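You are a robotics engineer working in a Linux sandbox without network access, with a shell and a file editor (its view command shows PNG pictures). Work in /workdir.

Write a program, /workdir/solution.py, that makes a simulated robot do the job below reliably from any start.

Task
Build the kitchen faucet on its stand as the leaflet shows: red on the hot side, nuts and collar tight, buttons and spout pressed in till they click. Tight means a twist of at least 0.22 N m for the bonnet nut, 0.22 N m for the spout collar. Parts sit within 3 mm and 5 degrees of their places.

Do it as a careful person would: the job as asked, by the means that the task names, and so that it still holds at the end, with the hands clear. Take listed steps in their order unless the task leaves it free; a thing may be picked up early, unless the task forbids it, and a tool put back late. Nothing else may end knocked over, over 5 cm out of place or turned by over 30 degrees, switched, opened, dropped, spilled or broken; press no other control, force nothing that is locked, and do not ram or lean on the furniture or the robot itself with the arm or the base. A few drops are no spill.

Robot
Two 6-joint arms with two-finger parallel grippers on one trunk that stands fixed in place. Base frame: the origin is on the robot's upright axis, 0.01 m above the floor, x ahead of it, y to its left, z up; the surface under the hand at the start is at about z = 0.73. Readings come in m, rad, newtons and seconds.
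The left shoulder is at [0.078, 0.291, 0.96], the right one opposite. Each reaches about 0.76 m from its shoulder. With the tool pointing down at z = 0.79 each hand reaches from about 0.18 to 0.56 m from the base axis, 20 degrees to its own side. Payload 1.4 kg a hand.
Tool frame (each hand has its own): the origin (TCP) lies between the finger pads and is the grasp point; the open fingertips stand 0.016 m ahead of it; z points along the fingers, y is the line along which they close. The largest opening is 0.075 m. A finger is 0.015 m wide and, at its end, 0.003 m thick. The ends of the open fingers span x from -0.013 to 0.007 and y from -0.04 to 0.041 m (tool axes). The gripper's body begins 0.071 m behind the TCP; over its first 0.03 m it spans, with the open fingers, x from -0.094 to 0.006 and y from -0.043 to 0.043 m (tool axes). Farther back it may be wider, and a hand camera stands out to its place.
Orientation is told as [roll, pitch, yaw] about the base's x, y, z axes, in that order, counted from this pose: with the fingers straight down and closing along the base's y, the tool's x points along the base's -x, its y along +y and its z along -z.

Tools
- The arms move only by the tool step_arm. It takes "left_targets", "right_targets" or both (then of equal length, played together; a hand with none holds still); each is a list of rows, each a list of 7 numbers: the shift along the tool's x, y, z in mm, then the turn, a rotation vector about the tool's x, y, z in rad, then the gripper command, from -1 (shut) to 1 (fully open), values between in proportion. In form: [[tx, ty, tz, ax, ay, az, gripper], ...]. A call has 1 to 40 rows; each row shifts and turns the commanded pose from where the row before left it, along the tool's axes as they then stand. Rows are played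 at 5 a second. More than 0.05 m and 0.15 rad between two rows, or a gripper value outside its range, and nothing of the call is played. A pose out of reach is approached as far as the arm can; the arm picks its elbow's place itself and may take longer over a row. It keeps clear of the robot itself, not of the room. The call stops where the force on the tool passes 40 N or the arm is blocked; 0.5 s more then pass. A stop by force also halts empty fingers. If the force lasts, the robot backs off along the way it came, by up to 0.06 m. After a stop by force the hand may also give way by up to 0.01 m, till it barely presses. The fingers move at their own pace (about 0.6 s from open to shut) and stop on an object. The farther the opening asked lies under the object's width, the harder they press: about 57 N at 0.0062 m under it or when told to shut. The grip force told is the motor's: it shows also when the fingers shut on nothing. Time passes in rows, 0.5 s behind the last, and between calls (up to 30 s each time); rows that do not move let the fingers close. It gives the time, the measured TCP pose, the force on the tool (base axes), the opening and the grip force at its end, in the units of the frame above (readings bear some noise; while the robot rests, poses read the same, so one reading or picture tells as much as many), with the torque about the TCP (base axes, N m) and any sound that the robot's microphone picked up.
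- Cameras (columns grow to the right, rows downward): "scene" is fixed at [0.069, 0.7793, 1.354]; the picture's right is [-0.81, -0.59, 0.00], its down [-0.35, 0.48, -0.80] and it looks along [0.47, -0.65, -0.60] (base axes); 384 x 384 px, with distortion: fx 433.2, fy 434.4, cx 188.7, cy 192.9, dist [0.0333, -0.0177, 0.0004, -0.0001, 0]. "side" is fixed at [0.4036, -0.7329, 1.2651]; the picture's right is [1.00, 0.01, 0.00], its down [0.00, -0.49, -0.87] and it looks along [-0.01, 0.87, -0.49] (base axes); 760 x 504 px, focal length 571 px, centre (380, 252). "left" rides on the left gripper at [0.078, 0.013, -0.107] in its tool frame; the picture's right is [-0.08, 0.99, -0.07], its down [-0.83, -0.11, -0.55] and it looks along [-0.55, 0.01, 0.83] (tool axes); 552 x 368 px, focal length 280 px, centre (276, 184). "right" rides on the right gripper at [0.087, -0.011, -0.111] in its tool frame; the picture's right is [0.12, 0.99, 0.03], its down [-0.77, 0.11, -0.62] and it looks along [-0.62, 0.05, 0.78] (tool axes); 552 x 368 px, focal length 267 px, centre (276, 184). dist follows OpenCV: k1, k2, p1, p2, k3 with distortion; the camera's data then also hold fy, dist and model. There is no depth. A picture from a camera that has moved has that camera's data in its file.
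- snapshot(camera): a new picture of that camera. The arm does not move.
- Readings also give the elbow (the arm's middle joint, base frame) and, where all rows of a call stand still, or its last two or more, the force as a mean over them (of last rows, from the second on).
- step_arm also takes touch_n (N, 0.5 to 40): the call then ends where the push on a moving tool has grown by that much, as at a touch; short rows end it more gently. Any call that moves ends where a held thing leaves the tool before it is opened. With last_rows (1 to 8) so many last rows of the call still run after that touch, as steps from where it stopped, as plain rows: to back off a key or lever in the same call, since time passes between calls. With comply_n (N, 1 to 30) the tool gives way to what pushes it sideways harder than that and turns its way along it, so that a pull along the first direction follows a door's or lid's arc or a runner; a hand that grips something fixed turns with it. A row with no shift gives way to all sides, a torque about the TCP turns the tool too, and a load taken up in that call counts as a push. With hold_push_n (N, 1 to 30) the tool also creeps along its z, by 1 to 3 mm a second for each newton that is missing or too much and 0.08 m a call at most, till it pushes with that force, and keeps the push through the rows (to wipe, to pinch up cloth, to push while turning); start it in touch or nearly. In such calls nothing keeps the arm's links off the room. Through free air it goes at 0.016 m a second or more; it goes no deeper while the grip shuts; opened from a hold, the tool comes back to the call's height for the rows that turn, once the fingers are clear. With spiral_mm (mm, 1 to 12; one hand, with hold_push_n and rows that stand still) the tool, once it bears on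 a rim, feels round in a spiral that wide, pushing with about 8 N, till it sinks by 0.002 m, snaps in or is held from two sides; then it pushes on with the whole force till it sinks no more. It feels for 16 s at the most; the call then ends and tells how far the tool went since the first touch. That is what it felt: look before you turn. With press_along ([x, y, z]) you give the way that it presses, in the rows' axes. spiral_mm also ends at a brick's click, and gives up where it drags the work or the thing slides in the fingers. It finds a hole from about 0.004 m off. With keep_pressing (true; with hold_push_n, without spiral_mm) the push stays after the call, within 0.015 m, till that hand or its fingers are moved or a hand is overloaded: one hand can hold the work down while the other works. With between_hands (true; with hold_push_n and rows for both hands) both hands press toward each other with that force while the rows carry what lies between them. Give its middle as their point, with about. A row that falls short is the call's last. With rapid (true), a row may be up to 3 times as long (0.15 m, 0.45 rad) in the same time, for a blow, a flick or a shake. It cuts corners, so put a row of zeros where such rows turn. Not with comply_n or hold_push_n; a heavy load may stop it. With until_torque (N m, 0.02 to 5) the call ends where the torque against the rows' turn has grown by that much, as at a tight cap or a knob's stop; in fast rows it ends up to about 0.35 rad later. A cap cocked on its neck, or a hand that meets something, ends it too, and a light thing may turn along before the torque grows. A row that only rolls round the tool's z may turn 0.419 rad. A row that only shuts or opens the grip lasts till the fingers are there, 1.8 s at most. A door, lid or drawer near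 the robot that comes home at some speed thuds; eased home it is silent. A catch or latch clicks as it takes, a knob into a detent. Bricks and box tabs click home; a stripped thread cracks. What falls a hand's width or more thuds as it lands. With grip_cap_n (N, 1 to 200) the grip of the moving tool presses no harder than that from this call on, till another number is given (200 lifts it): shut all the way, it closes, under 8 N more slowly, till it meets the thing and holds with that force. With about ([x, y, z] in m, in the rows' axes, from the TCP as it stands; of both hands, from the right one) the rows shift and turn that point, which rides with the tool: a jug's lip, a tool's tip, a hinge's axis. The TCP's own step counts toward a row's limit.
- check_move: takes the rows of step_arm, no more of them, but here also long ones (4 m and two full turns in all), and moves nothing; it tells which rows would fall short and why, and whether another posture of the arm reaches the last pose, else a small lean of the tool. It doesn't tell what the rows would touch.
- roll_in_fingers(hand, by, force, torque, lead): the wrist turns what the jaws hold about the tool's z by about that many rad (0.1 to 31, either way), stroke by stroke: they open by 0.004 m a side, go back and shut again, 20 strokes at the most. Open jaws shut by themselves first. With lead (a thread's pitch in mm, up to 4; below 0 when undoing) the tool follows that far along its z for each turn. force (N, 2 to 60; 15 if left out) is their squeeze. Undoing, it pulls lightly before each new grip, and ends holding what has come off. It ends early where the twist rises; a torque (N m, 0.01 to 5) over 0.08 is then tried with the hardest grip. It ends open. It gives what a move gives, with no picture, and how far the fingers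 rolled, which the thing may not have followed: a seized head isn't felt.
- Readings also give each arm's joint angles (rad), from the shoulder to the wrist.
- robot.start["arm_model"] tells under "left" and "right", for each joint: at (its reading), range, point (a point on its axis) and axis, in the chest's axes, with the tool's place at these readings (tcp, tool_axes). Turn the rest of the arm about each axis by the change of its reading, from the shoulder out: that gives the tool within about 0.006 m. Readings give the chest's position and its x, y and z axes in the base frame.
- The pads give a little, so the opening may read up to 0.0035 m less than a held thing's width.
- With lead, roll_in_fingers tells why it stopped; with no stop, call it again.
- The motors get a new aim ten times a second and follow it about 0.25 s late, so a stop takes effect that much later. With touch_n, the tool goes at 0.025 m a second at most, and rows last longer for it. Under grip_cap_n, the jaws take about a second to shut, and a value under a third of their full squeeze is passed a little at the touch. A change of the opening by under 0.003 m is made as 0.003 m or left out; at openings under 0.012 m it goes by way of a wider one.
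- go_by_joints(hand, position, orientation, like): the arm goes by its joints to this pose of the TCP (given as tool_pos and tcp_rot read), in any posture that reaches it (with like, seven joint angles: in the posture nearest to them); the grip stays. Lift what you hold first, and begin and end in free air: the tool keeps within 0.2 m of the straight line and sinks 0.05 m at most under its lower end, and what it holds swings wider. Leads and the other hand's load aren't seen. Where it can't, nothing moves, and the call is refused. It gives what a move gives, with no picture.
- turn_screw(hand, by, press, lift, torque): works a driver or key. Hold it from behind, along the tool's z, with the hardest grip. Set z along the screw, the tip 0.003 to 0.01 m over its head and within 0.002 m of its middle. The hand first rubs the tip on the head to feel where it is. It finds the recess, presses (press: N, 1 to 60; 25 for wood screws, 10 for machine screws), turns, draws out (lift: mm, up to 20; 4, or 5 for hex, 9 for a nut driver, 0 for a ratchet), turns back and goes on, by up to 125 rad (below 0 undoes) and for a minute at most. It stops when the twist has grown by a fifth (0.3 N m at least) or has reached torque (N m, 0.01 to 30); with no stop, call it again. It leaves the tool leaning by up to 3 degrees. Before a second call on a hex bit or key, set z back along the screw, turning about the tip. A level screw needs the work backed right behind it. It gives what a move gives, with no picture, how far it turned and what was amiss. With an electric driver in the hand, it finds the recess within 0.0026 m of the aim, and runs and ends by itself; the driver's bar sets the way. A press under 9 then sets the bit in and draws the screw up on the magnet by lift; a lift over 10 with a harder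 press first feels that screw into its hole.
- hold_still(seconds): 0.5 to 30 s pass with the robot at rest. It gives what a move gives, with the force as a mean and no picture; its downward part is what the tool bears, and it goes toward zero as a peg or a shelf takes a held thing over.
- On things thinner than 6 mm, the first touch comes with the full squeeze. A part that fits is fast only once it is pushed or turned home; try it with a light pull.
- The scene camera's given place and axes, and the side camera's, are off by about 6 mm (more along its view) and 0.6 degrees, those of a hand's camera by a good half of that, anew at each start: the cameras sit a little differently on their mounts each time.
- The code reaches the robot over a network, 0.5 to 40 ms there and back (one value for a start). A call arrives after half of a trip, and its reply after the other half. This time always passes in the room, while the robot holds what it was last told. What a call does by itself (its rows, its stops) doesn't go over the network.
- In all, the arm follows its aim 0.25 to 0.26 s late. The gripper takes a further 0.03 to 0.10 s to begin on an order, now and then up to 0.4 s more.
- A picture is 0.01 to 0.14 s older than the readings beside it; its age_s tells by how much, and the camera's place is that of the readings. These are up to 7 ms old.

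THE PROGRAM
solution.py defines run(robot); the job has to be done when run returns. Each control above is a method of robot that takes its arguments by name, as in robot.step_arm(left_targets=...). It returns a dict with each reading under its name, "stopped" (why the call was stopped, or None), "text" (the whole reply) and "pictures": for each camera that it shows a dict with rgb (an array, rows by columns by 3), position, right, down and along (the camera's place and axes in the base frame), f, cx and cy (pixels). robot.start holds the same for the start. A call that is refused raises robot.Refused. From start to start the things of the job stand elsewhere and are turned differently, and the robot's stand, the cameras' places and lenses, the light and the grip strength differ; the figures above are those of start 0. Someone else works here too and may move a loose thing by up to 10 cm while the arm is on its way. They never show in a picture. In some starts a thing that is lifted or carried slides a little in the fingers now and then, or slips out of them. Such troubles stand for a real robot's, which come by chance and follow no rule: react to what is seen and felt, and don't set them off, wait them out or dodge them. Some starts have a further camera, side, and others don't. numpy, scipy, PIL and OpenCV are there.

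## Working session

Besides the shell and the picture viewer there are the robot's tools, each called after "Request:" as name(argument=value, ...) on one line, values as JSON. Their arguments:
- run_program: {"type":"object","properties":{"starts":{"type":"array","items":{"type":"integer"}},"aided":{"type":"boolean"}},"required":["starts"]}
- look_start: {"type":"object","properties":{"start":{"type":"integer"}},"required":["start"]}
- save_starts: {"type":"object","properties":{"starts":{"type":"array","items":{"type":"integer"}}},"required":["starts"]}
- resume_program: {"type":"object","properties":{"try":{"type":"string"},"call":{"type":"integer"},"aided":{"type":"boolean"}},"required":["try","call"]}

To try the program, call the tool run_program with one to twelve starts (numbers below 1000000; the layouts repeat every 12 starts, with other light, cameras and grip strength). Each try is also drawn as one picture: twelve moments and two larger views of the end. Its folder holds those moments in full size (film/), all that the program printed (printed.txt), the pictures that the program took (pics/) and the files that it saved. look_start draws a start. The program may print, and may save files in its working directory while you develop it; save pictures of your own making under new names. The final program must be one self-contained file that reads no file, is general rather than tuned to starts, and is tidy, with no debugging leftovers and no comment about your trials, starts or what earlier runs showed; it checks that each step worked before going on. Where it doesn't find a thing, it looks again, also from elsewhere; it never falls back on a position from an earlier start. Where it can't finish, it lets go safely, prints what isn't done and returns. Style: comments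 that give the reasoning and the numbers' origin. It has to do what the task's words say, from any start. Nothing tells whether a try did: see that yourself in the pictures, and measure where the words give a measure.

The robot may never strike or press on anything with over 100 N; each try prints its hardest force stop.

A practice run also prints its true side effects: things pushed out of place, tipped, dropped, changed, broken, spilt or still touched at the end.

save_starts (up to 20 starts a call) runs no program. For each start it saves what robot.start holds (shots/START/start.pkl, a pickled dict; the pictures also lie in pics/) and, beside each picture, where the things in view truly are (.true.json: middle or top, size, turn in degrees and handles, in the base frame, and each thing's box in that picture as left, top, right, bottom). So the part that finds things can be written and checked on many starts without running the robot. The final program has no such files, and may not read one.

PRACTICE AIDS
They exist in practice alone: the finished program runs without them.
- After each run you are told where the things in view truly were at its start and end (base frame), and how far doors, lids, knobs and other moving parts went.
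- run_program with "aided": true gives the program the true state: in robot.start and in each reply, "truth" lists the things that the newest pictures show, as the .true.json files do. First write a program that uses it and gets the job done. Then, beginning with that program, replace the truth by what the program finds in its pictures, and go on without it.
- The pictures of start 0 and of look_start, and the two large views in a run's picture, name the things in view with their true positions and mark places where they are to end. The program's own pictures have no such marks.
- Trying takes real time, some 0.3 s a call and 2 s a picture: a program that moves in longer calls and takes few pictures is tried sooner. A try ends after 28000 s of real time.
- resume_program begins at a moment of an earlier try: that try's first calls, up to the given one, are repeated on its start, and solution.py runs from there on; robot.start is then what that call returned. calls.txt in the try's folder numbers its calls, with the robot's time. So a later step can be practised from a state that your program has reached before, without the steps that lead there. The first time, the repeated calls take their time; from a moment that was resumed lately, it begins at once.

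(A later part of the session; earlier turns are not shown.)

```bash
cd /workdir && cat src/55_calib.py src/60_find.py
```

```text
# ---------------------------------------------------------------------------------------------
# Calibration: the readings are degrees off, the parts' clearances are half a millimetre
# ---------------------------------------------------------------------------------------------

ARM_DOUBT = np.array([10, 15, 15, 50, 50, 50, 8, 15, 12, 6, 4]) * 1e-3  # rad and m: Arm.errors
READING_DOUBT = np.array([1.5, 1.0, 1.0, 1.3, 1.3, 1.5]) * 1e-3   # rad, one coarse reading
TABLE = 0.735  # the table's height as the task gives it, to within about 0.01 m


def find_mount(arm, views):
    """Finds where the camera sits from the open fingers in its pictures."""
    fingers, seen = Thing("fingers", np.eye(4), 1.0), [copy(view) for view in views]
    for view in seen:
        view.pose, view.free = arm.mount, np.pad(np.ones_like(view.free)[2:-2, 2:-2], 2)
    K = carried(-arm.mount[:3, 3])
    if fit(fingers, seen, K @ spread(3, 4, 0.2, 0.2) @ K.T) < 0.4:
        raise Trouble(f"the {arm.side} camera does not show its fingers")
    arm.mount = inv(fingers.pose) @ arm.mount


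def matched_rays(views, old=0):
    """Sight lines to the same spot from two views, not both among the first old ones:
    (view, ray, other view, ray) arrays."""
    pairs = []
    for i, j in combinations([k for k, view in enumerate(views) if view.marks], 2):
        if j < old:
            continue
        (ray_a, mark_a, spot_a), (ray_b, mark_b, spot_b) = views[i].marks, views[j].marks
        # Six degrees of error in both views part the two spots by less than 0.12 m.
        near = cdist(spot_a, spot_b) < 0.12
        if near.any(axis=1).sum() < 30:
            continue
        unlike = np.where(near, 1 - mark_a @ mark_b.T, 0.3)
        best = unlike.argmin(axis=1)
        first, second = np.partition(unlike, 1, axis=1)[:, :2].T
        mutual = unlike.argmin(axis=0)[best] == np.arange(len(best))
        a = np.flatnonzero(mutual & (first < 0.6 * second) & (first < 0.1))
        if len(a) < 14:
            continue
        A, B = ray_a[a], ray_b[best[a]]
        agree = cv2.findHomography(A[:, :2] / A[:, 2:], B[:, :2] / B[:, 2:], cv2.RANSAC, 0.03)[1]
        if agree is not None and agree.sum() >= 12:
            keep = np.flatnonzero(agree)[:: 1 + int(agree.sum()) // 120]
            pairs.append((np.full(len(keep), i), A[keep], np.full(len(keep), j), B[keep]))
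    if not pairs:
        raise Trouble("the pictures of the table have nothing in common")
    return [np.concatenate(column) for column in zip(*pairs)]


class Adjustment:
    """Least squares over the joints' offsets, each view's own small error and further unknowns."""

    def __init__(self, arms, views, further=()):
        self.arms, self.views = arms, views
        self.starts = np.cumsum([0] + [len(each.errors) for each in arms + views])
        self.first = self.starts[-1]  # index of the first further unknown
        self.doubt = np.r_[np.tile(ARM_DOUBT, len(arms)), np.tile(READING_DOUBT, len(views)),
                           further]

    def link(self, k):
        """The shift and turn of the k-th view's camera with each unknown."""
        view, link = self.views[k], np.zeros((6, len(self.doubt)))
        arm, own = self.starts[[self.arms.index(view.arm), len(self.arms) + k]]
        link[:, arm:arm + 6] = link[:, own:own + 6] = jacobian(view.arm.base, view.q, view.eye)
        link[:, arm + 6:arm + 8] = carried(view.eye - view.arm.foot)[:, 3:5]
        link[:3, arm + 8:arm + 11] = np.eye(3)
        return link

    def step(self, H, g, settled=0):
        """Solves normal equations for all but the first settled unknowns and moves the cameras;
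        returns the further unknowns' step."""
        so_far, step = np.zeros((2, len(g)))
        so_far[:self.first] = np.concatenate([each.errors for each in self.arms + self.views])
        H, g = H + np.diag(self.doubt ** -2), g - so_far / self.doubt ** 2
        step[settled:] = np.linalg.solve(H[settled:, settled:], g[settled:])
        for each, change in zip(self.arms + self.views, np.split(step, self.starts[1:])):
            each.errors = each.errors + change
        for view in self.views:
            view.place_camera()
        return step[self.first:]

    def meeting(self, rays, allowed):
        """Normal equations that make matched sight lines meet, to within allowed pixels."""
        first, ray_a, second, ray_b = rays
        poses, allowed = np.array([view.pose for view in self.views]), allowed / self.views[0].f
        a = np.einsum("nij,nj->ni", poses[first, :3, :3], ray_a)
        b = np.einsum("nij,nj->ni", poses[second, :3, :3], ray_b)
        between = poses[second, :3, 3] - poses[first, :3, 3]
        length = norm(np.cross(between, a + b)) / 2
        miss = (between * np.cross(a, b)).sum(axis=1) / length
        weight = 1 / (1 + (miss / (2 * allowed)) ** 2) / (1.5 * allowed)
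        slopes = np.c_[-np.cross(a, b), np.cross(a, np.cross(b, between)), np.cross(a, b),
                       np.cross(b, np.cross(between, a))] * (weight / length)[:, None]
        at = np.c_[6 * first[:, None] + np.arange(6), 6 * second[:, None] + np.arange(6)]
        J = sparse.csr_matrix((slopes.ravel(), at.ravel(), np.arange(len(at) + 1) * 12),
                              shape=(len(at), 6 * len(poses)))
        link = np.vstack([self.link(k) for k in range(len(poses))])
        return link.T @ ((J.T @ J) @ link), -link.T @ (J.T @ (miss * weight))


def calibrate(arms, views, rays):
    """A first calibration, from the wood's grain and whatever else two views share."""
    adjustment = Adjustment(arms, views)
    for allowed in np.r_[np.geomspace(25, 0.7, 14), [0.7] * 3]:
        adjustment.step(*adjustment.meeting(rays, allowed))


def register(arms, old, new):
    """Makes new views agree with calibrated ones."""
    rays, adjustment = matched_rays(old + new, len(old)), Adjustment(arms, old + new)
    settled = adjustment.starts[len(arms) + len(old)]
    adjustment.doubt[settled:] *= 3
    for allowed in (8, 5, 3, 2, 1.3, 1, 0.7, 0.7):
        adjustment.step(*adjustment.meeting(rays, allowed), settled)


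# ---------------------------------------------------------------------------------------------
# Finding the things on the table
# ---------------------------------------------------------------------------------------------

class Plan:
    """The table seen from above: views projected onto a level plane and averaged, which
    leaves sharp only what lies at that plane's height."""

    def __init__(self, views, low, high, known=(), cell=1.25 * MM):
        self.views, self.low, self.cell = views, np.array(low), cell
        self.pictures = [view.weighted(known) for view in views]
        self.edges = cache(self.edges)
        self.shape = tuple(np.ceil((np.array(high) - low) / cell).astype(int))

    def spot(self, index):
        return self.low + np.array(index) * self.cell

    def spots_every(self, step):
        return self.spot(np.dstack(np.indices(self.shape))[::step, ::step])

    def mean(self, height, feature):
        """Near and steep views count most."""
        weights = np.zeros(self.shape + (1,), np.float32)
        total = weights * feature(np.zeros((8, 8, 3), np.float32))[0, 0]
        for view, picture in zip(self.views, self.pictures):
            ahead = view.eye[:2] + 0.3 * view.pose[:2, 2] - self.low
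            a, b = (np.clip((ahead + s) / self.cell, 0, self.shape).astype(int) for s in (-0.33, 0.33))
            if (b - a).min() < 8:
                continue
            K = np.array([[view.f, 0, view.centre[0]], [0, view.f, view.centre[1]], [0, 0, 1]])
            M = K @ view.pose[:3, :3].T @ np.c_[[0, self.cell, 0], [self.cell, 0, 0],
                                               np.r_[self.spot(a), height] - view.eye]
            flat = cv2.warpPerspective(picture, M, (b - a)[::-1].tolist(),
                                       flags=cv2.INTER_LINEAR | cv2.WARP_INVERSE_MAP)
            found = feature(np.ascontiguousarray(flat[..., :3])) * flat[..., 3:]
            total[a[0]:b[0], a[1]:b[1]] += found
            weights[a[0]:b[0], a[1]:b[1]] += flat[..., 3:]
        return total / (weights + 0.05), weights[..., 0]

    def edges(self, height):
        """Edges as vectors at twice their angle, so that light-dark and dark-light add up."""
        def doubled(tones):
            gx, gy = (cv2.Scharr(tones, -1, d, 1 - d, scale=1 / 32) for d in (0, 1))
            v = cv2.merge([cv2.transform(c, np.ones((1, 3))) for c in (gx * gx - gy * gy, 2 * gx * gy)])
            size = np.sqrt(cv2.magnitude(*cv2.split(v)))[..., None]
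            return v / (size * (size + 2 * EDGE_CONTRAST) + 1e-9)
        return self.mean(height, doubled)[0]

    def match(self, height, points, angles):
        """How well an outline (points, and the angles of their normals) about each cell lies
        on edges. Straight grain averages out."""
        n = int(norm(points).max() / self.cell) + 3
        cells = np.stack(np.mgrid[-n:n + 1, -n:n + 1], axis=-1)
        near = np.exp(-norm(cells[:, :, None] - points / self.cell) ** 2)
        return sum(cv2.filter2D(self.edges(height)[..., k], -1, near @ wave(2 * angles) / near.sum())
                   for k, wave in enumerate((np.cos, np.sin)))

    def rings(self, height, radius):
        a = np.arange(90) * np.pi / 45
        return self.match(height, radius * np.c_[np.cos(a), np.sin(a)], a)

    def squares(self, height, half):
        along, sides = (v.ravel() for v in np.meshgrid(np.linspace(-1, 1, 30), np.arange(4) * np.pi / 2))
        return np.max([self.match(height, half * np.c_[np.cos(a) - along * np.sin(a),
                                                       np.sin(a) + along * np.cos(a)], a)
                       for a in sides + np.radians(np.arange(0, 90, 7.5))[:, None]], axis=0)

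    def patches(self, height, hue):
        """By how much a spot of a button's size has more of a hue than what is round it."""
        mean, weights = self.mean(height, lambda tones: (tones @ np.float32(hue))[..., None])
        spot, around = (cv2.GaussianBlur(mean[..., 0] * (weights + 0.05), (0, 0), r / self.cell)
                        / (cv2.GaussianBlur(weights, (0, 0), r / self.cell) + 1e-3)
                        for r in (4 * MM, 14 * MM))
        return (spot - around) * weights / (weights + 0.05)

    def summits(self, score, count):
        index = np.argwhere((score == ndimage.maximum_filter(score, 15)) & (score > 0.02))
        return self.spot(index[np.argsort(-score[tuple(index.T)])[:count]])

    def rows_of_three(self, score, pitch):
        """The middles and yaws, best first, of three summits in a row."""
        score, found = ndimage.maximum_filter(score, 7) + 0.2 * score, []
        yaws = np.radians(np.arange(-90, 90, 0.5))
        ways = np.c_[-np.sin(yaws), np.cos(yaws)] * pitch
        for spot in self.summits(score, 12):
            three = [ndimage.map_coordinates(score, (spot + s * ways - self.low).T / self.cell,
                                             order=1) for s in (-1, 0, 1)]
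            merit = np.min(three, axis=0) + np.mean(three, axis=0)
            found.append((merit.max(), spot, [yaws[merit.argmax()]]))
        return [each[1:] for each in sorted(found, key=lambda each: -each[0])]


TABLE_AREA = (-0.1, -1.0), (0.9, 1.0)  # all that the hands can reach, and a little more


def table_height(views):
    """The height at which the views agree best on the wood's grain."""
    def grain(tones):
        grey = tones[..., 1]
        return np.clip(grey - cv2.blur(grey, (7, 7)), -0.01, 0.01)[..., None]

    plan, heights = Plan(views, *TABLE_AREA, cell=2 * MM), TABLE + np.arange(-24, 25, 3) * MM
    sharp = []
    for height in heights:
        mean, weights = plan.mean(height, grain)
        sharp.append(np.average(mean[..., 0] ** 2, weights=weights ** 2))
    top = np.maximum(np.array(sharp) - np.sort(sharp)[-4], 0)
    return np.average(heights, weights=top)


# The circles (radius, height over the table; mm) by which each kind stands out from above.
RINGS = {"stand": [(15, 70), (10, 70)], "plate": [(15.3, 24)], "nut": [(19.1, 18), (7.7, 18)],
         "collar": [(17.8, 26), (10.2, 26), (21.4, 18)], "lever": [(16.9, 16), (5.2, 16), (19, 9)],
         "bell": [(20.8, 33), (8.1, 33), (24.2, 29)], "strip": [(10.7, 9)]}
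HUES = {"red": (1, -0.8, -0.2), "blue": (-0.8, -0.2, 1)}
PERIODS = {"cartridge": np.pi, "lever": 2 * np.pi, "spout": 2 * np.pi, "block": np.pi / 2,
           "plate": np.pi}  # the turn after which a thing looks the same; the others are round
REST = 12  # mm, the height of the two rests under the plate
# The merit that a fit must have: between that of the thing itself and that of its look-alikes.
LEAST_MERIT = {"stand": 0.33, "plate": 0.58, "strip": 0.55, "block": 0.5, "nut": 0.52,
               "button": 0.48, "collar": 0.4, "lever": 0.39, "bell": 0.37, "spout": 0.39,
               "cartridge": 0.33}


class Scene:
    """What is known of the table and the things on it."""

    def __init__(self, arms, views):
        self.arms, self.views, self.things = arms, views, []
        self.size = 0.97  # kits come some percent smaller than the measured one
        self.rays = matched_rays(views)
        calibrate(arms, views, self.rays)
        self.table = table_height(views)
        # The shelf and the arms' feet, with the 18 mm that the robot wants to keep from them.
        robot = Shape().box(-150, 153, -448, 448, 827, 923)
        for arm in arms:
            robot.turned([(62, 900), (62, 1050)], *arm.foot[:2] / MM)
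        self.robot, self.tall_things = robot.solids, []
        self.stand = self.bare = None
        self.last_seen = {}

    def guesses(self, plan, kind, colour):
        """Spots that look like the thing from above, each with the yaws worth trying."""
        mm = MM * self.size
        yaws = np.arange(0, PERIODS.get(kind, 0.01), 0.2 if kind == "cartridge" else 0.1)
        if colour:
            score = plan.patches(self.table + (9 if kind == "button" else 20) * mm, HUES[colour])
        elif kind in ("spout", "block"):
            score = plan.squares(self.table + 26 * mm, 30 * mm)
        else:
            each = [plan.rings(self.table + h * mm, r * mm) for r, h in RINGS[kind]]
            score = (np.mean(each, axis=0) + np.min(each, axis=0)) / 2
        if kind in ("stand", "plate"):
            return plan.rows_of_three(score, PITCH * mm)[:2]
        if kind == "strip":
            return [((a + b) / 2, [-np.arctan2(*(a - b))])
                    for a, b in combinations(plan.summits(score, 8), 2)
                    if abs(norm(a - b) - 60 * mm) < 5 * mm]
        return [(spot, yaws) for spot in plan.summits(score, 3 if kind in ("spout", "block") else 7)]

    def best_views(self, thing, views, count):
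        """The nearest views that show most of a thing."""
        near = sorted(views, key=lambda view: norm(view.eye - thing.place))[:3 * count]
        worth = [len(seen) / seen.most / norm(view.eye - thing.place) ** 2
                 for view in near for seen in [Sighting(thing, view, self.things)]]
        return [near[k] for k in np.argsort(worth)[::-1][:count] if worth[k] > 0.3 * max(worth)]

    def find(self, wanted, views, area=TABLE_AREA):
        """Moves the wanted (kind, colour) pairs that the views show from that list to the
        known things. Returns the places worth another look: near misses, then blind spots."""
        plan, tried = Plan(views, *area, self.things), []
        for kind, colour in dict.fromkeys(wanted):
            height = self.table + (kind == "plate") * REST * MM * self.size
            for spot, yaws in self.guesses(plan, kind, colour):
                turned = [Thing(kind, pose([*spot, height], UP * yaw), self.size, colour)
                          for yaw in yaws]
                best = self.best_views(turned[0], views, 5)
                thing = max(turned, key=lambda t: merit_of([Sighting(t, v) for v in best[:3]], 2))
                doubt = spread(3 if kind == "cartridge" else 1.5, 0.8, 0.05, 4)
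                tried.append((fit(thing, best, doubt, self.things) / LEAST_MERIT[kind], thing))
        tried.sort(key=lambda each: -each[0] * LEAST_MERIT[each[1].kind])
        for merit, thing in tried:
            if merit > 1 and thing.name in wanted and self.has_room(thing):
                dbg('  found', thing, f'{merit:.2f}', thing.place * 1000)
                wanted.remove(thing.name)
                self.things.append(thing)
        near_misses = [thing.place[:2] for merit, thing in tried
                       if merit > 0.75 and thing.name in wanted and self.has_room(thing)]
        spots = plan.spots_every(16).reshape(-1, 2)
        seen = ndimage.uniform_filter(plan.mean(self.table, np.sign)[1], 32)[::16, ::16].ravel()
        reach = cdist(spots, [arm.foot[:2] for arm in self.arms]).min(axis=1)
        order = np.argsort(seen + 0.1 * norm(spots - np.mean(area, axis=0)))
        return near_misses + list(spots[order][((reach < 0.7) & (spots[:, 0] > 0.19))[order]])

    def hot_side(self):
        """Reads the stand's labels by their colour and turns its frame so that they lie in
        front (-x). Returns the side (+1 or -1 along y) of the red one."""
        patch = np.array(list(product(range(37, 56), range(80, 124), [SLAB]))) * MM * self.size
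        amounts = {}
        for x, y in product((-1, 1), repeat=2):
            points, found = apply(self.stand.pose, patch * [x, y, 1]), [np.zeros(2)]
            for view in self.best_views(self.stand, self.views, 10):
                shown = view.shows(points) & ~np.any(
                    [thing.hides(points + UP * MM, view.eye, 0) for thing in self.things], axis=0)
                if shown.mean() > 0.7:
                    column, row = view.project(points[shown]).round().astype(int).T
                    hues = view.tones[row, column] @ np.transpose(list(HUES.values()))
                    found.append(np.percentile(hues, 92, axis=0) - np.median(hues, axis=0))
            amounts[x, y] = np.percentile(found, 75, axis=0)
        front, hot = max(amounts, key=lambda at: amounts[at][0] + amounts[at[0], -at[1]][1])
        dbg('labels', {k: (v * 100).round() for k, v in amounts.items()})
        self.stand.pose = self.stand.pose @ spin(2, np.pi * (front > 0))
        return -front * hot

    def find_bare_spots(self):
        """Spots on the table, each with its distance from all that is neither wood nor a known
        thing. Shadows change the wood's brightness, but hardly its hue."""
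        plan = Plan(self.views, *TABLE_AREA, self.things, cell=4 * MM)
        tones, weights = plan.mean(self.table, lambda tones: tones)
        hues = np.diff(tones) * ((weights + 0.05) / (weights + 1e-6))[..., None]
        wood = (norm(hues - np.median(hues[weights > 1], axis=0)) < 0.06) & (weights > 0.2)
        points = np.dstack([plan.spots_every(1), np.full(plan.shape, self.table + 0.012)])
        for thing in self.things:
            if thing.kind != "plate":  # which hides its rests
                wood |= thing.distance(points) < 0.015
        room = ndimage.distance_transform_edt(ndimage.median_filter(wood, 3)) * plan.cell
        self.wood = wood  # dbg(
        self.bare = np.dstack([points[..., :2], room])[::4, ::4].reshape(-1, 3)

    def lose(self, thing):
        """Takes a thing from those whose place is known."""
        self.things.remove(thing)
        self.last_seen[thing.name] = thing.place[:2]

    def has_room(self, thing):
        core = np.array([thing.point(0, 0, z) for z in (5, 15)])
        return all(other.distance(core).min() > 4 * MM for other in self.things
                   if {thing.kind, other.kind} != {"block", "spout"})

    def clearance(self, points, but=None, far=0.03):
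        """How far points (in the last but one axis) keep from the things and the robot."""
        least = np.min([solid.distance(points) for solid in self.robot + self.tall_things], axis=0)
        middle = points.reshape(-1, 3).mean(axis=0)
        within = norm(points - middle).max() + far
        for thing in self.things:
            if thing is not but and norm(thing.place - middle) < within + thing.shape.radius:
                least = np.minimum(least, thing.distance(points, far))
        return least.min(axis=-1)

    def find_tall_things(self):
        """Whatever else stands high on the table, such as the leaflet, is only to be kept clear
        of: its hull is taken from the spots where matched sight lines meet."""
        self.tall_things = []
        first, ray_a, second, ray_b = self.rays
        poses = np.array([view.pose for view in self.views])
        a = np.einsum("nij,nj->ni", poses[first, :3, :3], ray_a)
        b = np.einsum("nij,nj->ni", poses[second, :3, :3], ray_b)
        between, across = poses[second, :3, 3] - poses[first, :3, 3], np.cross(a, b)
        depth = (np.cross(between, b) * across).sum(axis=1) / norm(across) ** 2
        spots = poses[first, :3, 3] + a * depth[:, None]
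        spots = spots[(norm(across) > 0.15) & (np.abs((between * unit(across)).sum(axis=1)) < MM)
                      & (depth > 0.15) & (spots[:, 2] > self.table + 0.015)]
        spots = spots[self.clearance(spots[:, None]) > 0.015]
        near = cdist(spots, spots)
        dense = (near < 0.03).sum(axis=1) > 6
        count, label = connected_components(near[dense][:, dense] < 0.05)
        for group in (spots[dense][label == k] for k in range(count)):
            if len(group) > 30 and norm(np.ptp(group, axis=0)) > 0.05:
                self.tall_things.append(Solid(np.r_[group, group * [1, 1, 0] + UP * self.table]))

    def adjust(self, seek=(), reaches=(2, 1.5, 1, 1)):
        """Refines the arms' calibration, the table's height, the kit's size and the things'
        places together: all things stand upright on one level table and are of one size.

        seek: for the first rounds, how far (mm) to search for each thing in each view."""
        for thing in self.things:
            height = self.table + (thing.kind == "plate") * REST * MM * self.size
            thing.pose = pose([*thing.place[:2], height], UP * yaw_of(thing.pose))
        adjustment = Adjustment(self.arms, self.views,
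                                [0.02, 0.03] + [0.02, 0.02, 0.1] * len(self.things))
        first, count = adjustment.first, len(adjustment.doubt)
        for turn, (far, reach) in enumerate([(far, 2) for far in seek] + [(0, r) for r in reaches]):
            if turn <= len(seek):
                seen = [(k, n, Sighting(thing, view, self.things))
                        for k, view in enumerate(self.views) for n, thing in enumerate(self.things)
                        if norm(thing.place - view.eye) < 0.6 and thing.kind not in ("spout", "strip", "block")]
            H, g = adjustment.meeting(self.rays, 0.7)
            for k, n, sighting in seen:
                thing = sighting.thing = self.things[n]
                if len(sighting) < (100 if far else 15):
                    continue
                if far:
                    step = search([sighting], spread(far, far / 3, 0.1, far / 10))
                    sighting.thing = thing.at(moved(thing.pose, step))
                dH, dg = sighting.equations(reach)
                dg += dH[:, :6] @ gap(thing.pose, sighting.thing.pose)
                link = np.zeros((7, count))
                link[:6] = -carried(thing.place - sighting.view.eye) @ adjustment.link(k)
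                link[[2, 6, 0, 1, 5], first + np.r_[0, 1, 2 + 3 * n + np.arange(3)]] = 1
                H, g = H + link.T @ dH @ link, g + link.T @ dg
            step = adjustment.step(H, g)
            self.table, self.size = self.table + step[0], self.size * (1 + step[1])
            for thing, (x, y, yaw) in zip(self.things, step[2:].reshape(-1, 3)):
                thing.pose = moved(thing.pose, [x, y, step[0], 0, 0, yaw])
                thing.size = self.size
```

```bash
cd /workdir && cat src/70_plan.py src/75_move.py src/80_hand.py
```

```text
# ---------------------------------------------------------------------------------------------
# Choosing grips and ways
# ---------------------------------------------------------------------------------------------

@cache
def hand_skin(arm, width):
    """Points on the fingers (opened by so many mm), the gripper, the wrist and the camera,
    which is a cube of 21 mm on a stick."""
    wrist = Shape().turned([(32, -100), (32, -200)], x=-44).solids[0].points
    cube = apply(arm.mount, np.array(list(product((-12, 12), repeat=3))) * MM)
    spacings = np.r_[np.repeat([3, 8, 14, 16], 2), 20, 12] * MM
    return np.vstack([skin_of(*each) for each in zip(hand_solids(width * MM) + [wrist, cube], spacings)]
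                     + [np.linspace(arm.mount[:3, 3], arm.mount[:3, 3] * UP, 8)])


class Grip:
    """The tool's pose in a part's frame (given in mm and degrees) and the part's width there.

    The hand tilts about the line along which it closes, which leaves the pads upright and
    lengthens the reach. The fingertips' lowest edge comes to lie at the given height."""

    def __init__(self, part, width, height, yaw, tilt, x=0.0, y=0.0, cost=0.0):
        self.tilt, self.width = np.radians(tilt), width * MM * part.size
        self.tool = spin(2, np.radians(yaw)) @ spin(1, -self.tilt) @ FINGERS_DOWN
        tip = apply(self.tool, np.array([(1.5, 0, 16), (6.6, 0, 16), (-3.5, 0, 16)]) * MM)
        if part.kind == "spout":  # taken high over the table, so with the pads' middle
            tip = 0.3 * tip[:1]
        self.tool[:3, 3] = np.array([x, y, height]) * MM * part.size - [*tip[0, :2], tip[:, 2].min()]
        self.cost = cost


def grips_for(part):
    tilts, yaws = range(-10, 60, 5), range(0, 360, 15)
    if part.kind == "plate":  # off its middle, its weight twists the grip
        return [Grip(part, 58, 1, 90, tilt, y=y, cost=(y / 40) ** 2)
                for tilt in range(-20, 50, 5) for y in range(-110, 111, 10)]
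    if part.kind == "cartridge":  # by the neck, which stays out of the valve body
        return [Grip(part, 14.4, 29, yaw, tilt) for tilt in tilts for yaw in yaws[:12]]
    if part.kind == "lever":  # by the hub, with no finger on the handle
        return [Grip(part, 38, 1.5, yaw, tilt) for tilt in tilts
                for yaw in (-15, 0, 15, 130, 145, 160, 180, 200, 215, 230)]
    if part.kind == "spout":
        return [Grip(part, 19.4, z, yaw, tilt, cost=0.5) for z in (65, 85, 105)
                for tilt in range(10, 91, 10) for yaw in yaws] + \
               [Grip(part, 19.4, 113 + 55 * np.sin(a), yaw, tilt, x=55 * np.cos(a) - 55, cost=a)
                for a in (0.1, 0.4, 0.7) for tilt in range(-20, 70, 5) for yaw in (0, 180)]
    width, heights = {"nut": (38.2, [3, 7]), "collar": (42.8, [4, 9]), "button": (21.8, [1]),
                      "bell": (49.5, [10, 18])}[part.kind]
    # At a tilt of 15 degrees the wrist stands right over the part and can turn it far.
    return [Grip(part, width, z, 0, tilt, cost=0.3 * k + (part.kind in THREADED) * (tilt / 15 - 1) ** 2)
            for tilt in tilts for k, z in enumerate(heights)]


def alike(part):
    """The turns about its axis that leave a part as it is."""
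    return spin(2, np.arange(0, 2 * np.pi - 0.01, PERIODS.get(part.kind, np.pi / 12)))


def lifted(T, height):
    return pose(UP * height) @ T


def strain(arm, tools):
    """A cost of tool poses that grows toward the joints' ends, and is endless beyond."""
    q = inverse(arm.base, tools)
    slack = arm.slack(q)
    cost = (np.maximum(0.25 - slack, 0) / 0.2) ** 2 + 0.1 * q[..., 5] ** 2 + 0.5 * q[..., 4] ** 2
    cost += (np.maximum(0.8 - bend_of(q), 0) / 0.2) ** 2  # a stretched arm moves coarsely
    return np.where(slack > 0.04, cost, np.inf)


def best_turn(scene, arm, part, at, grip, rise):
    """Of the tool poses that have a part at a pose in a grip: (cost, tool, opening) of the best.

    The hand must be able to rise from there, and should have room with its fingers open."""
    tools = at @ alike(part) @ grip.tool
    costs = np.maximum(strain(arm, tools), strain(arm, lifted(tools, rise)))
    best, there = (np.inf, None, None), part.at(at)
    others = [thing for thing in scene.things if thing is not part]
    marks = apply(at, part.shape.edges[::12, :3] * part.size)
    for k in np.argsort(costs):
        for spare, cost in ((20, 0), (12, 0.5), (7, 1.5)):
            if costs[k] + cost >= best[0]:
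                break
            opening = min(round(grip.width / MM + spare), 75)
            skin = hand_skin(arm, opening)
            points = apply(tools[k], skin)
            tips, back = points[skin[:, 2] >= -0.045], points[skin[:, 2] < -0.045]
            coming = back + np.array([0, 0.02, 0.04])[:, None, None] * UP
            room = min(scene.clearance(tips, part), scene.clearance(coming, part).min() - 4 * MM,
                       there.distance(back).min() + 3 * MM, back[:, 2].min() - scene.table)
            if room > -1 * MM and there.distance(points).min() > 2 * MM:
                eye = (tools[k] @ arm.mount)[:3, 3]
                hidden = np.any([thing.hides(marks, eye, -MM) for thing in others], axis=0).mean()
                cost += costs[k] + (max(8 * MM - room, 0) / (3 * MM)) ** 2 + 20 * hidden ** 3
                best = min(best, (cost, tools[k], opening * MM), key=FIRST)
    return best


def plan_carry(scene, part, start, goal, rise, fine=True, arms=None):
    """The best way to take a part at one pose and have it at another in the same grip, as
    (cost, arm, grip). For fine work the camera has to look steeply down."""
    best = (np.inf, None, None)
    for grip in sorted(grips_for(part), key=lambda grip: grip.cost + abs(grip.tilt)):
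        for arm in arms or scene.arms:
            cost = grip.cost + (grip.tilt / (0.4 if fine and part.kind != "spout" else 1.0)) ** 4
            for at, up, weight in ((goal, rise, 2 if fine else 0.5),
                                   (start, DRAW_OUT.get(part.kind, 0.02), 1)):
                if cost < best[0]:
                    cost += weight * best_turn(scene, arm, part, at, grip, up)[0]
            best = min(best, (cost, arm, grip), key=FIRST)
    return best


THREADED = ("nut", "collar")
DRAW_OUT = {"spout": 0.045}  # m straight up that free it from its block



# ---------------------------------------------------------------------------------------------
# Moving through free air, and looking
# ---------------------------------------------------------------------------------------------

FOREARM = np.array(list(product(np.linspace(0, 275, 7), (-35, 35), (0, 90)))) * MM
BERTH = 0.028  # m that a travelling arm keeps from things, since it trails and cuts corners


def thinned(points, spacing):
    return points[np.unique((points / spacing).round(), axis=0, return_index=True)[1]]


def room_along(scene, arm, path):
    """The clearance of the arm and its load at each posture."""
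    hand = thinned(hand_skin(arm, round(max(arm.width, (arm.grip + 1) * OPENING / 2) / MM)), 0.015)
    if arm.load:
        hand = np.r_[hand, apply(arm.hold, thinned(arm.load.shape.skin, 0.01) * arm.load.size)]
    frames = chain(arm.base, path)
    points = np.concatenate([skin @ F[:, :3, :3].transpose(0, 2, 1) + F[:, None, :3, 3]
                             for F, skin in ((frames[2], FOREARM), (frames[6], hand))], axis=1)
    return np.minimum(scene.clearance(points), points[..., 2].min(axis=1) - scene.table)


def raised(arm, q, height):
    """A posture with the hand that much higher: straight up as far as the arm can, and on
    from there with the shoulder."""
    heights = np.linspace(height, 0, 9)
    above = inverse(arm.base, np.array([lifted(forward(arm.base, q), h) for h in heights]))
    k = np.argmax(np.r_[arm.slack(above[:-1]) > 0.04, True])
    return above[k] + np.eye(6)[1] * (height - heights[k]) / jacobian(arm.base, above[k])[2, 1]


def travel(scene, arm, goal):
    """Goes to a posture by the shortest way that keeps clear, rising or drawing in on it."""
    for other in scene.arms:
        if other is not arm and goal is not arm.parking and norm(other.q - other.parking) > 0.2:
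            travel(scene, other, other.parking)
    if not arm.aim_known:
        arm.fix_aim()
    ends, arm.trim = (arm.q, goal), np.zeros(6)
    stops = []
    for q in ends:
        drawn_in = np.r_[q[0], arm.parking[1:4], q[4:]]
        stops += [q] + [raised(arm, q, h) for h in (0.03, 0.07, 0.12, 0.2)] + [drawn_in]
        stops += [(stops[-3] + drawn_in) / 2, drawn_in - [0, 0.1, 0.45, -0.4, 0, 0]]
    last = len(stops) // 2

    @cache
    def leg(a, b):
        count = int(3 * arm.rows(np.linspace(stops[a], stops[b], 4)).sum()) + 2
        return np.linspace(stops[a], stops[b], count)[1:] if a != b else np.zeros((0, 6))

    @cache
    def spare(a, b):
        """Close to its ends a way need only gain clearance."""
        if a == b:
            return 0.0
        tips = forward(arm.base, leg(a, b))[:, :3, 3]
        need = np.min([room - 2 * MM + 0.15 * np.maximum(norm(tips - tip) - 0.04, 0)
                       for room, tip in zip(end_rooms, end_tips)], axis=0)
        return min((room_along(scene, arm, leg(a, b)) - np.minimum(need, BERTH)).min(),
                   arm.slack(leg(a, b)).min() - min(arm.slack(ends[0]), 0), 0.0)

    end_rooms = room_along(scene, arm, np.array(ends))
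    end_tips = forward(arm.base, np.array(ends))[:, :3, 3]
    ways = [((0, a), (a, b), (b, last)) for a in range(last) for b in range(last, len(stops))]
    # Someone may have moved a thing into the way, so a long one should lie high.
    low = forward(arm.base, np.array(stops))[:, 2, 3] < scene.table + 0.095
    low = 12 * low * (norm(np.diff(end_tips[:, :2], axis=0)) > 0.06)
    ways.sort(key=lambda way: sum(len(leg(a, b)) + 6 * (a != b) for a, b in way)
              + low[list(way[1])].sum())
    for short in (0, 4 * MM, 10 * MM):
        for way in ways:
            if all(spare(*way[k]) >= -short for k in (0, 2, 1)):
                dbg('   travel', arm.side, way, short, end_rooms * 1000)
                return arm.follow(*[leg(a, b) for a, b in way if a != b])
    raise Trouble(f"there is no clear way for the {arm.side} arm")


def viewpoints(scene, spot, count, distance=0.22):
    """(arm, posture) pairs from which empty hands see a spot, from different sides."""
    found = []
    sides, slopes, rolls, stretches = (v.ravel() for v in np.meshgrid(
        np.arange(12) * np.pi / 6, np.radians([15, 30, 45]), np.arange(16) * np.pi / 8, (1, 1.4)))
    # The spot is put 13 degrees above the picture's middle, away from the fingers.
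    cameras = spin(2, sides) @ spin(1, slopes + np.pi) @ spin(2, rolls)
    cameras[:, :3, 3] = spot - cameras[:, :3, 2] * distance * stretches[:, None]
    eyes, cameras = cameras[:, :3, 3], cameras @ spin(0, -0.23)
    hidden = {tuple(eye): any(t.hides(spot[None], eye, 5 * MM)[0] for t in scene.things
                              if t.distance(spot[None])[0] > 8 * MM)
              for eye in np.unique(eyes, axis=0)}
    arms = [arm for arm in scene.arms if not arm.load]
    postures = np.array([inverse(arm.base, cameras @ inv(arm.mount)) for arm in arms])
    costs = np.array([strain(arm, cameras @ inv(arm.mount)) for arm in arms]) \
        + 2 * stretches + 4 * (slopes - 0.45) ** 2 + [5 * hidden[tuple(eye)] for eye in eyes]
    while len(found) < count and np.isfinite(costs.min()):
        a, k = np.unravel_index(costs.argmin(), costs.shape)
        costs[a, k] = np.inf
        if room_along(scene, arms[a], postures[a, k:k + 1])[0] > BERTH:
            found.append((arms[a], postures[a, k]))
            costs += 6 * np.exp(-(norm(unit(eyes - spot) - unit(eyes[k] - spot)) / 0.4) ** 2)
            costs[a] -= 0.5
    return sorted(found, key=lambda each: (each[0].side, each[1][5]))


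def look_at(scene, spot, count=4, distance=0.22):
    views = []
    for arm, posture in viewpoints(scene, spot, count, distance):
        travel(scene, arm, posture)
        if arm.width > 0.02:
            arm.set_grip(4 * MM)
        views.append(arm.look())
    with suppress(Trouble):  # without common marks the readings have to do
        register(scene.arms, scene.views, views)
    return views


def search(scene, wanted, views, area, rounds):
    """Adds views of an area to the list till the wanted things are found there."""
    visited = [(9, 9)]
    for left in range(rounds, -1, -1):
        spots = scene.find(wanted, views, area)
        spots = [spot for spot in spots if norm(np.array(visited) - spot).min() > 0.05]
        if not (wanted and left and spots):
            return
        dbg('SEARCH', wanted, spots[0] * 1000)
        visited.append(spots[0])
        views += look_at(scene, np.r_[spots[0], scene.table + 0.02], 3, 0.24)


# Tool poses for the first sweep, as (reach, height, tilt, yaw, roll): above all that stands on
# the table, and as unlike each other as can be, which is what calibration needs.
SWEEP = [(0.29, 0.96, -0.15, 0.0, 0.2), (0.43, 1.0, 0.3, 1.3, 0.0), (0.33, 0.98, 0.25, -0.3, -0.25),
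         (0.43, 1.0, 0.2, -1.3, 0.1), (0.29, 0.96, -0.1, 0.5, -0.1), (0.45, 1.0, 0.3, 0.0, 0.15)]


def sweep(arms):
    """Each hand in turn takes pictures all over its side of the table."""
    def go(arm, q):
        arm.follow(np.linspace(arm.q, q, 12)[1:])

    views = []
    for arm in arms:
        arm.fix_aim()
    go(arms[0], arms[0].parking)
    for arm in arms[::-1]:
        own = []
        for k, bearing in enumerate(np.linspace(-0.75, 1.7, 15) * np.sign(arm.parking[0])):
            reach, height, tilt, yaw, roll = SWEEP[k % len(SWEEP)]
            arm.set_grip(OPENING if k < 3 else 4 * MM, wait=False)  # shut fingers hide less
            go(arm, inverse(arm.base, pose(arm.foot * [1, 1, 0], UP * bearing)
                            @ pose([reach, 0, height], [0, -tilt, 0]) @ spin(0, roll)
                            @ spin(2, yaw) @ FINGERS_DOWN))
            own.append(arm.look())
        go(arm, arm.parking)
        find_mount(arm, own[:3])
        views += own
    for view in views:
        view.place_camera()
    return views


# ---------------------------------------------------------------------------------------------
# Taking parts and fitting them
# ---------------------------------------------------------------------------------------------

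def gauge(sideways, height, lean, yaw):
    """Takes a miss (shift, turn) to shares of the mm and degrees that are allowed."""
    return inv(np.sqrt(spread(sideways, height, lean, yaw)))


def within(gauge, miss):
    return np.abs(gauge @ miss).max() < 1


def steer(arm, point, miss, gauge):
    """Nudges those joints that promise to leave least of a miss at a point; each joint that
    moves adds its scatter."""
    J, miss, options = gauge @ jacobian(arm.base, arm.q, point), gauge @ miss, []
    for used in list(product((0, 1), repeat=6))[1:]:
        A = J * used
        change = np.linalg.solve(A.T @ A + np.eye(6) / 0.1 ** 2, A.T @ miss)
        scatter = norm(A.T) * (0.7 * SCATTER + 0.1 * np.abs(change))
        options.append((norm(np.r_[A @ change - miss, scatter]), change))
    arm.nudge(min(options, key=FIRST)[1])


def settle(arm, goal, gauge, tries=8):
    """Corrects by the readings until the tool is at a pose."""
    for _ in range(tries):
        miss = gap(arm.tool, goal)
        if within(gauge, miss):
            break
        steer(arm, goal[:3, 3], miss, gauge)


def slipping(tool, part, shift, turn, roll):
    """The covariance of a held part's pose: between the pads it can only slide and swivel
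    (by so many mm and degrees), or roll about its own axis."""
    x, y, z = tool[:3, :3].T
    modes = np.array([np.r_[x * shift * MM, 0, 0, 0], np.r_[z * shift * MM, 0, 0, 0],
                      carried(part.place - tool[:3, 3]) @ np.r_[0, 0, 0, y * np.radians(turn)],
                      np.r_[0, 0, 0, part.pose[:3, 2] * np.radians(roll)]])
    return modes.T @ modes + spread(0.4, 0.4, 0.3, 0.3)


def sight_loose(scene, arm, part, doubt):
    """Looks at a part on the table and puts it where it is seen."""
    view, seen = arm.look(), part.at(pose(part.place, UP * yaw_of(part.pose)))
    others = [thing for thing in scene.things if thing is not part]
    merit = fit(seen, [view], spread(doubt, 2, 0.3, doubt), others)
    dbg('  loose', part, f'{merit:.2f}', gap(part.pose, seen.pose) * 1000); note(view, seen)
    if merit < 0.75 * LEAST_MERIT[part.kind]:
        scene.lose(part)
        raise Trouble(f"the {part} is not where it was")
    part.pose = seen.pose


def sight_held(arm, view, others):
    """Finds the held part in a view, where it was in the fingers or where it has slid to."""
    part = arm.load
    part.pose = view.tool @ arm.hold
    slid = part.at(part.pose)
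    merit = fit(part, [view], slipping(view.tool, part, 0.7, 0.4, 1.5), others)
    merit_slid = fit(slid, [view], slipping(view.tool, slid, 3, 4, 5), others)
    if merit_slid > merit + 0.06:
        dbg('  SLID', f'{merit:.2f} {merit_slid:.2f}', gap(part.pose, slid.pose) * 1000)
        merit, part.pose, arm.hold = merit_slid, slid.pose, inv(view.tool) @ slid.pose
    return merit


def sight_grip(arm, others=()):
    """Finds out how the load really lies in the fingers."""
    view, part = arm.look(), arm.load
    part.pose = view.tool @ arm.hold
    merit = fit(part, [view], slipping(view.tool, part, 1.2, 0.7, 5), others)
    dbg('  held', f'{merit:.2f}', gap(arm.hold, inv(view.tool) @ part.pose) * 1000); note(view, part)
    arm.hold = inv(view.tool) @ part.pose


def grasp(scene, arm, part, grip):
    """Shuts the fingers on a part where it stands."""
    tool, opening = best_turn(scene, arm, part, part.pose, grip, DRAW_OUT.get(part.kind, 0.02))[1:]
    planned = inv(grip.tool)
    part.pose = tool @ planned
    arm.set_grip(opening, wait=False)
    travel(scene, arm, raised(arm, inverse(arm.base, tool), 0.045))
    sight_loose(scene, arm, part, 4)
    arm.follow(arm.line(lifted(part.pose @ grip.tool, 0.02)))
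    settle(arm, lifted(part.pose @ grip.tool, 0.02), gauge(2.5, 10, 2, 2), 4)
    arm.follow(arm.line(lifted(part.pose @ grip.tool, 3 * MM)))
    for _ in range(4):
        settle(arm, part.pose @ grip.tool, gauge(1.5, 1.5, 1.5, 1.5), 5)
        sight_loose(scene, arm, part, 2)
        miss = gap(arm.tool, part.pose @ grip.tool)
        dbg('  pick miss', miss * 1000)
        if within(gauge(2, 2, 2, 4), miss):
            break
    hold = inv(arm.tool) @ part.pose
    scene.lose(part)
    arm.set_grip(0, grip_cap_n=200)
    dbg('  width', arm.width, grip.width)
    if abs(arm.width - grip.width) > 5 * MM:
        raise Trouble(f"the fingers shut to {arm.width / MM:.0f} mm on the {part}")
    # The pads centre the part and set it square to themselves.
    arm.hold = moved(planned, gap(planned, hold) * [1, 0, 1, 0, 1, 0])
    arm.load, arm.load_width = part, arm.width


def carry(scene, arm, part, grip, goal, rise):
    """Picks a part up and holds it so far over a pose; returns the tool's pose down there."""
    grasp(scene, arm, part, grip)
    arm.follow(arm.line(lifted(arm.tool, DRAW_OUT.get(part.kind, 0.02))), pace=0.3)
    sight_grip(arm)
    return hover(scene, arm, grip, goal, rise)


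def hover(scene, arm, grip, goal, rise):
    tool = best_turn(scene, arm, arm.load, goal, grip, rise)[1]
    if tool is None:
        raise Trouble(f"the {arm.side} hand has no room there")
    tool = tool @ inv(grip.tool) @ inv(arm.hold)
    travel(scene, arm, inverse(arm.base, lifted(tool, rise)))
    return tool


def set_down(scene, arm, tool):
    """Lowers the load to a pose of the tool, and 5 mm more, by which the heights may be off."""
    part = arm.load
    arm.follow(arm.line(lifted(tool, 8 * MM)), pace=0.5)
    settle(arm, lifted(tool, 8 * MM), gauge(10, 6, 1.5, 5), 3)
    arm.follow(arm.line(lifted(arm.tool, tool[2, 3] - arm.tool[2, 3] - 5 * MM)), pace=0.1)
    part.pose = arm.tool @ arm.hold
    part.pose = pose([*part.place[:2], scene.table], UP * yaw_of(part.pose))
    let_go(arm)
    scene.things.append(part)


def let_go(arm, rise=0.04):
    """Opens the fingers and draws them up and away."""
    arm.load = None
    arm.relax()
    arm.set_grip(arm.width + 0.016)
    draw_up(arm, rise)


def draw_up(arm, rise):
    arm.follow([raised(arm, arm.q, h) for h in np.linspace(0, rise, 5)[1:]], pace=0.5)
```

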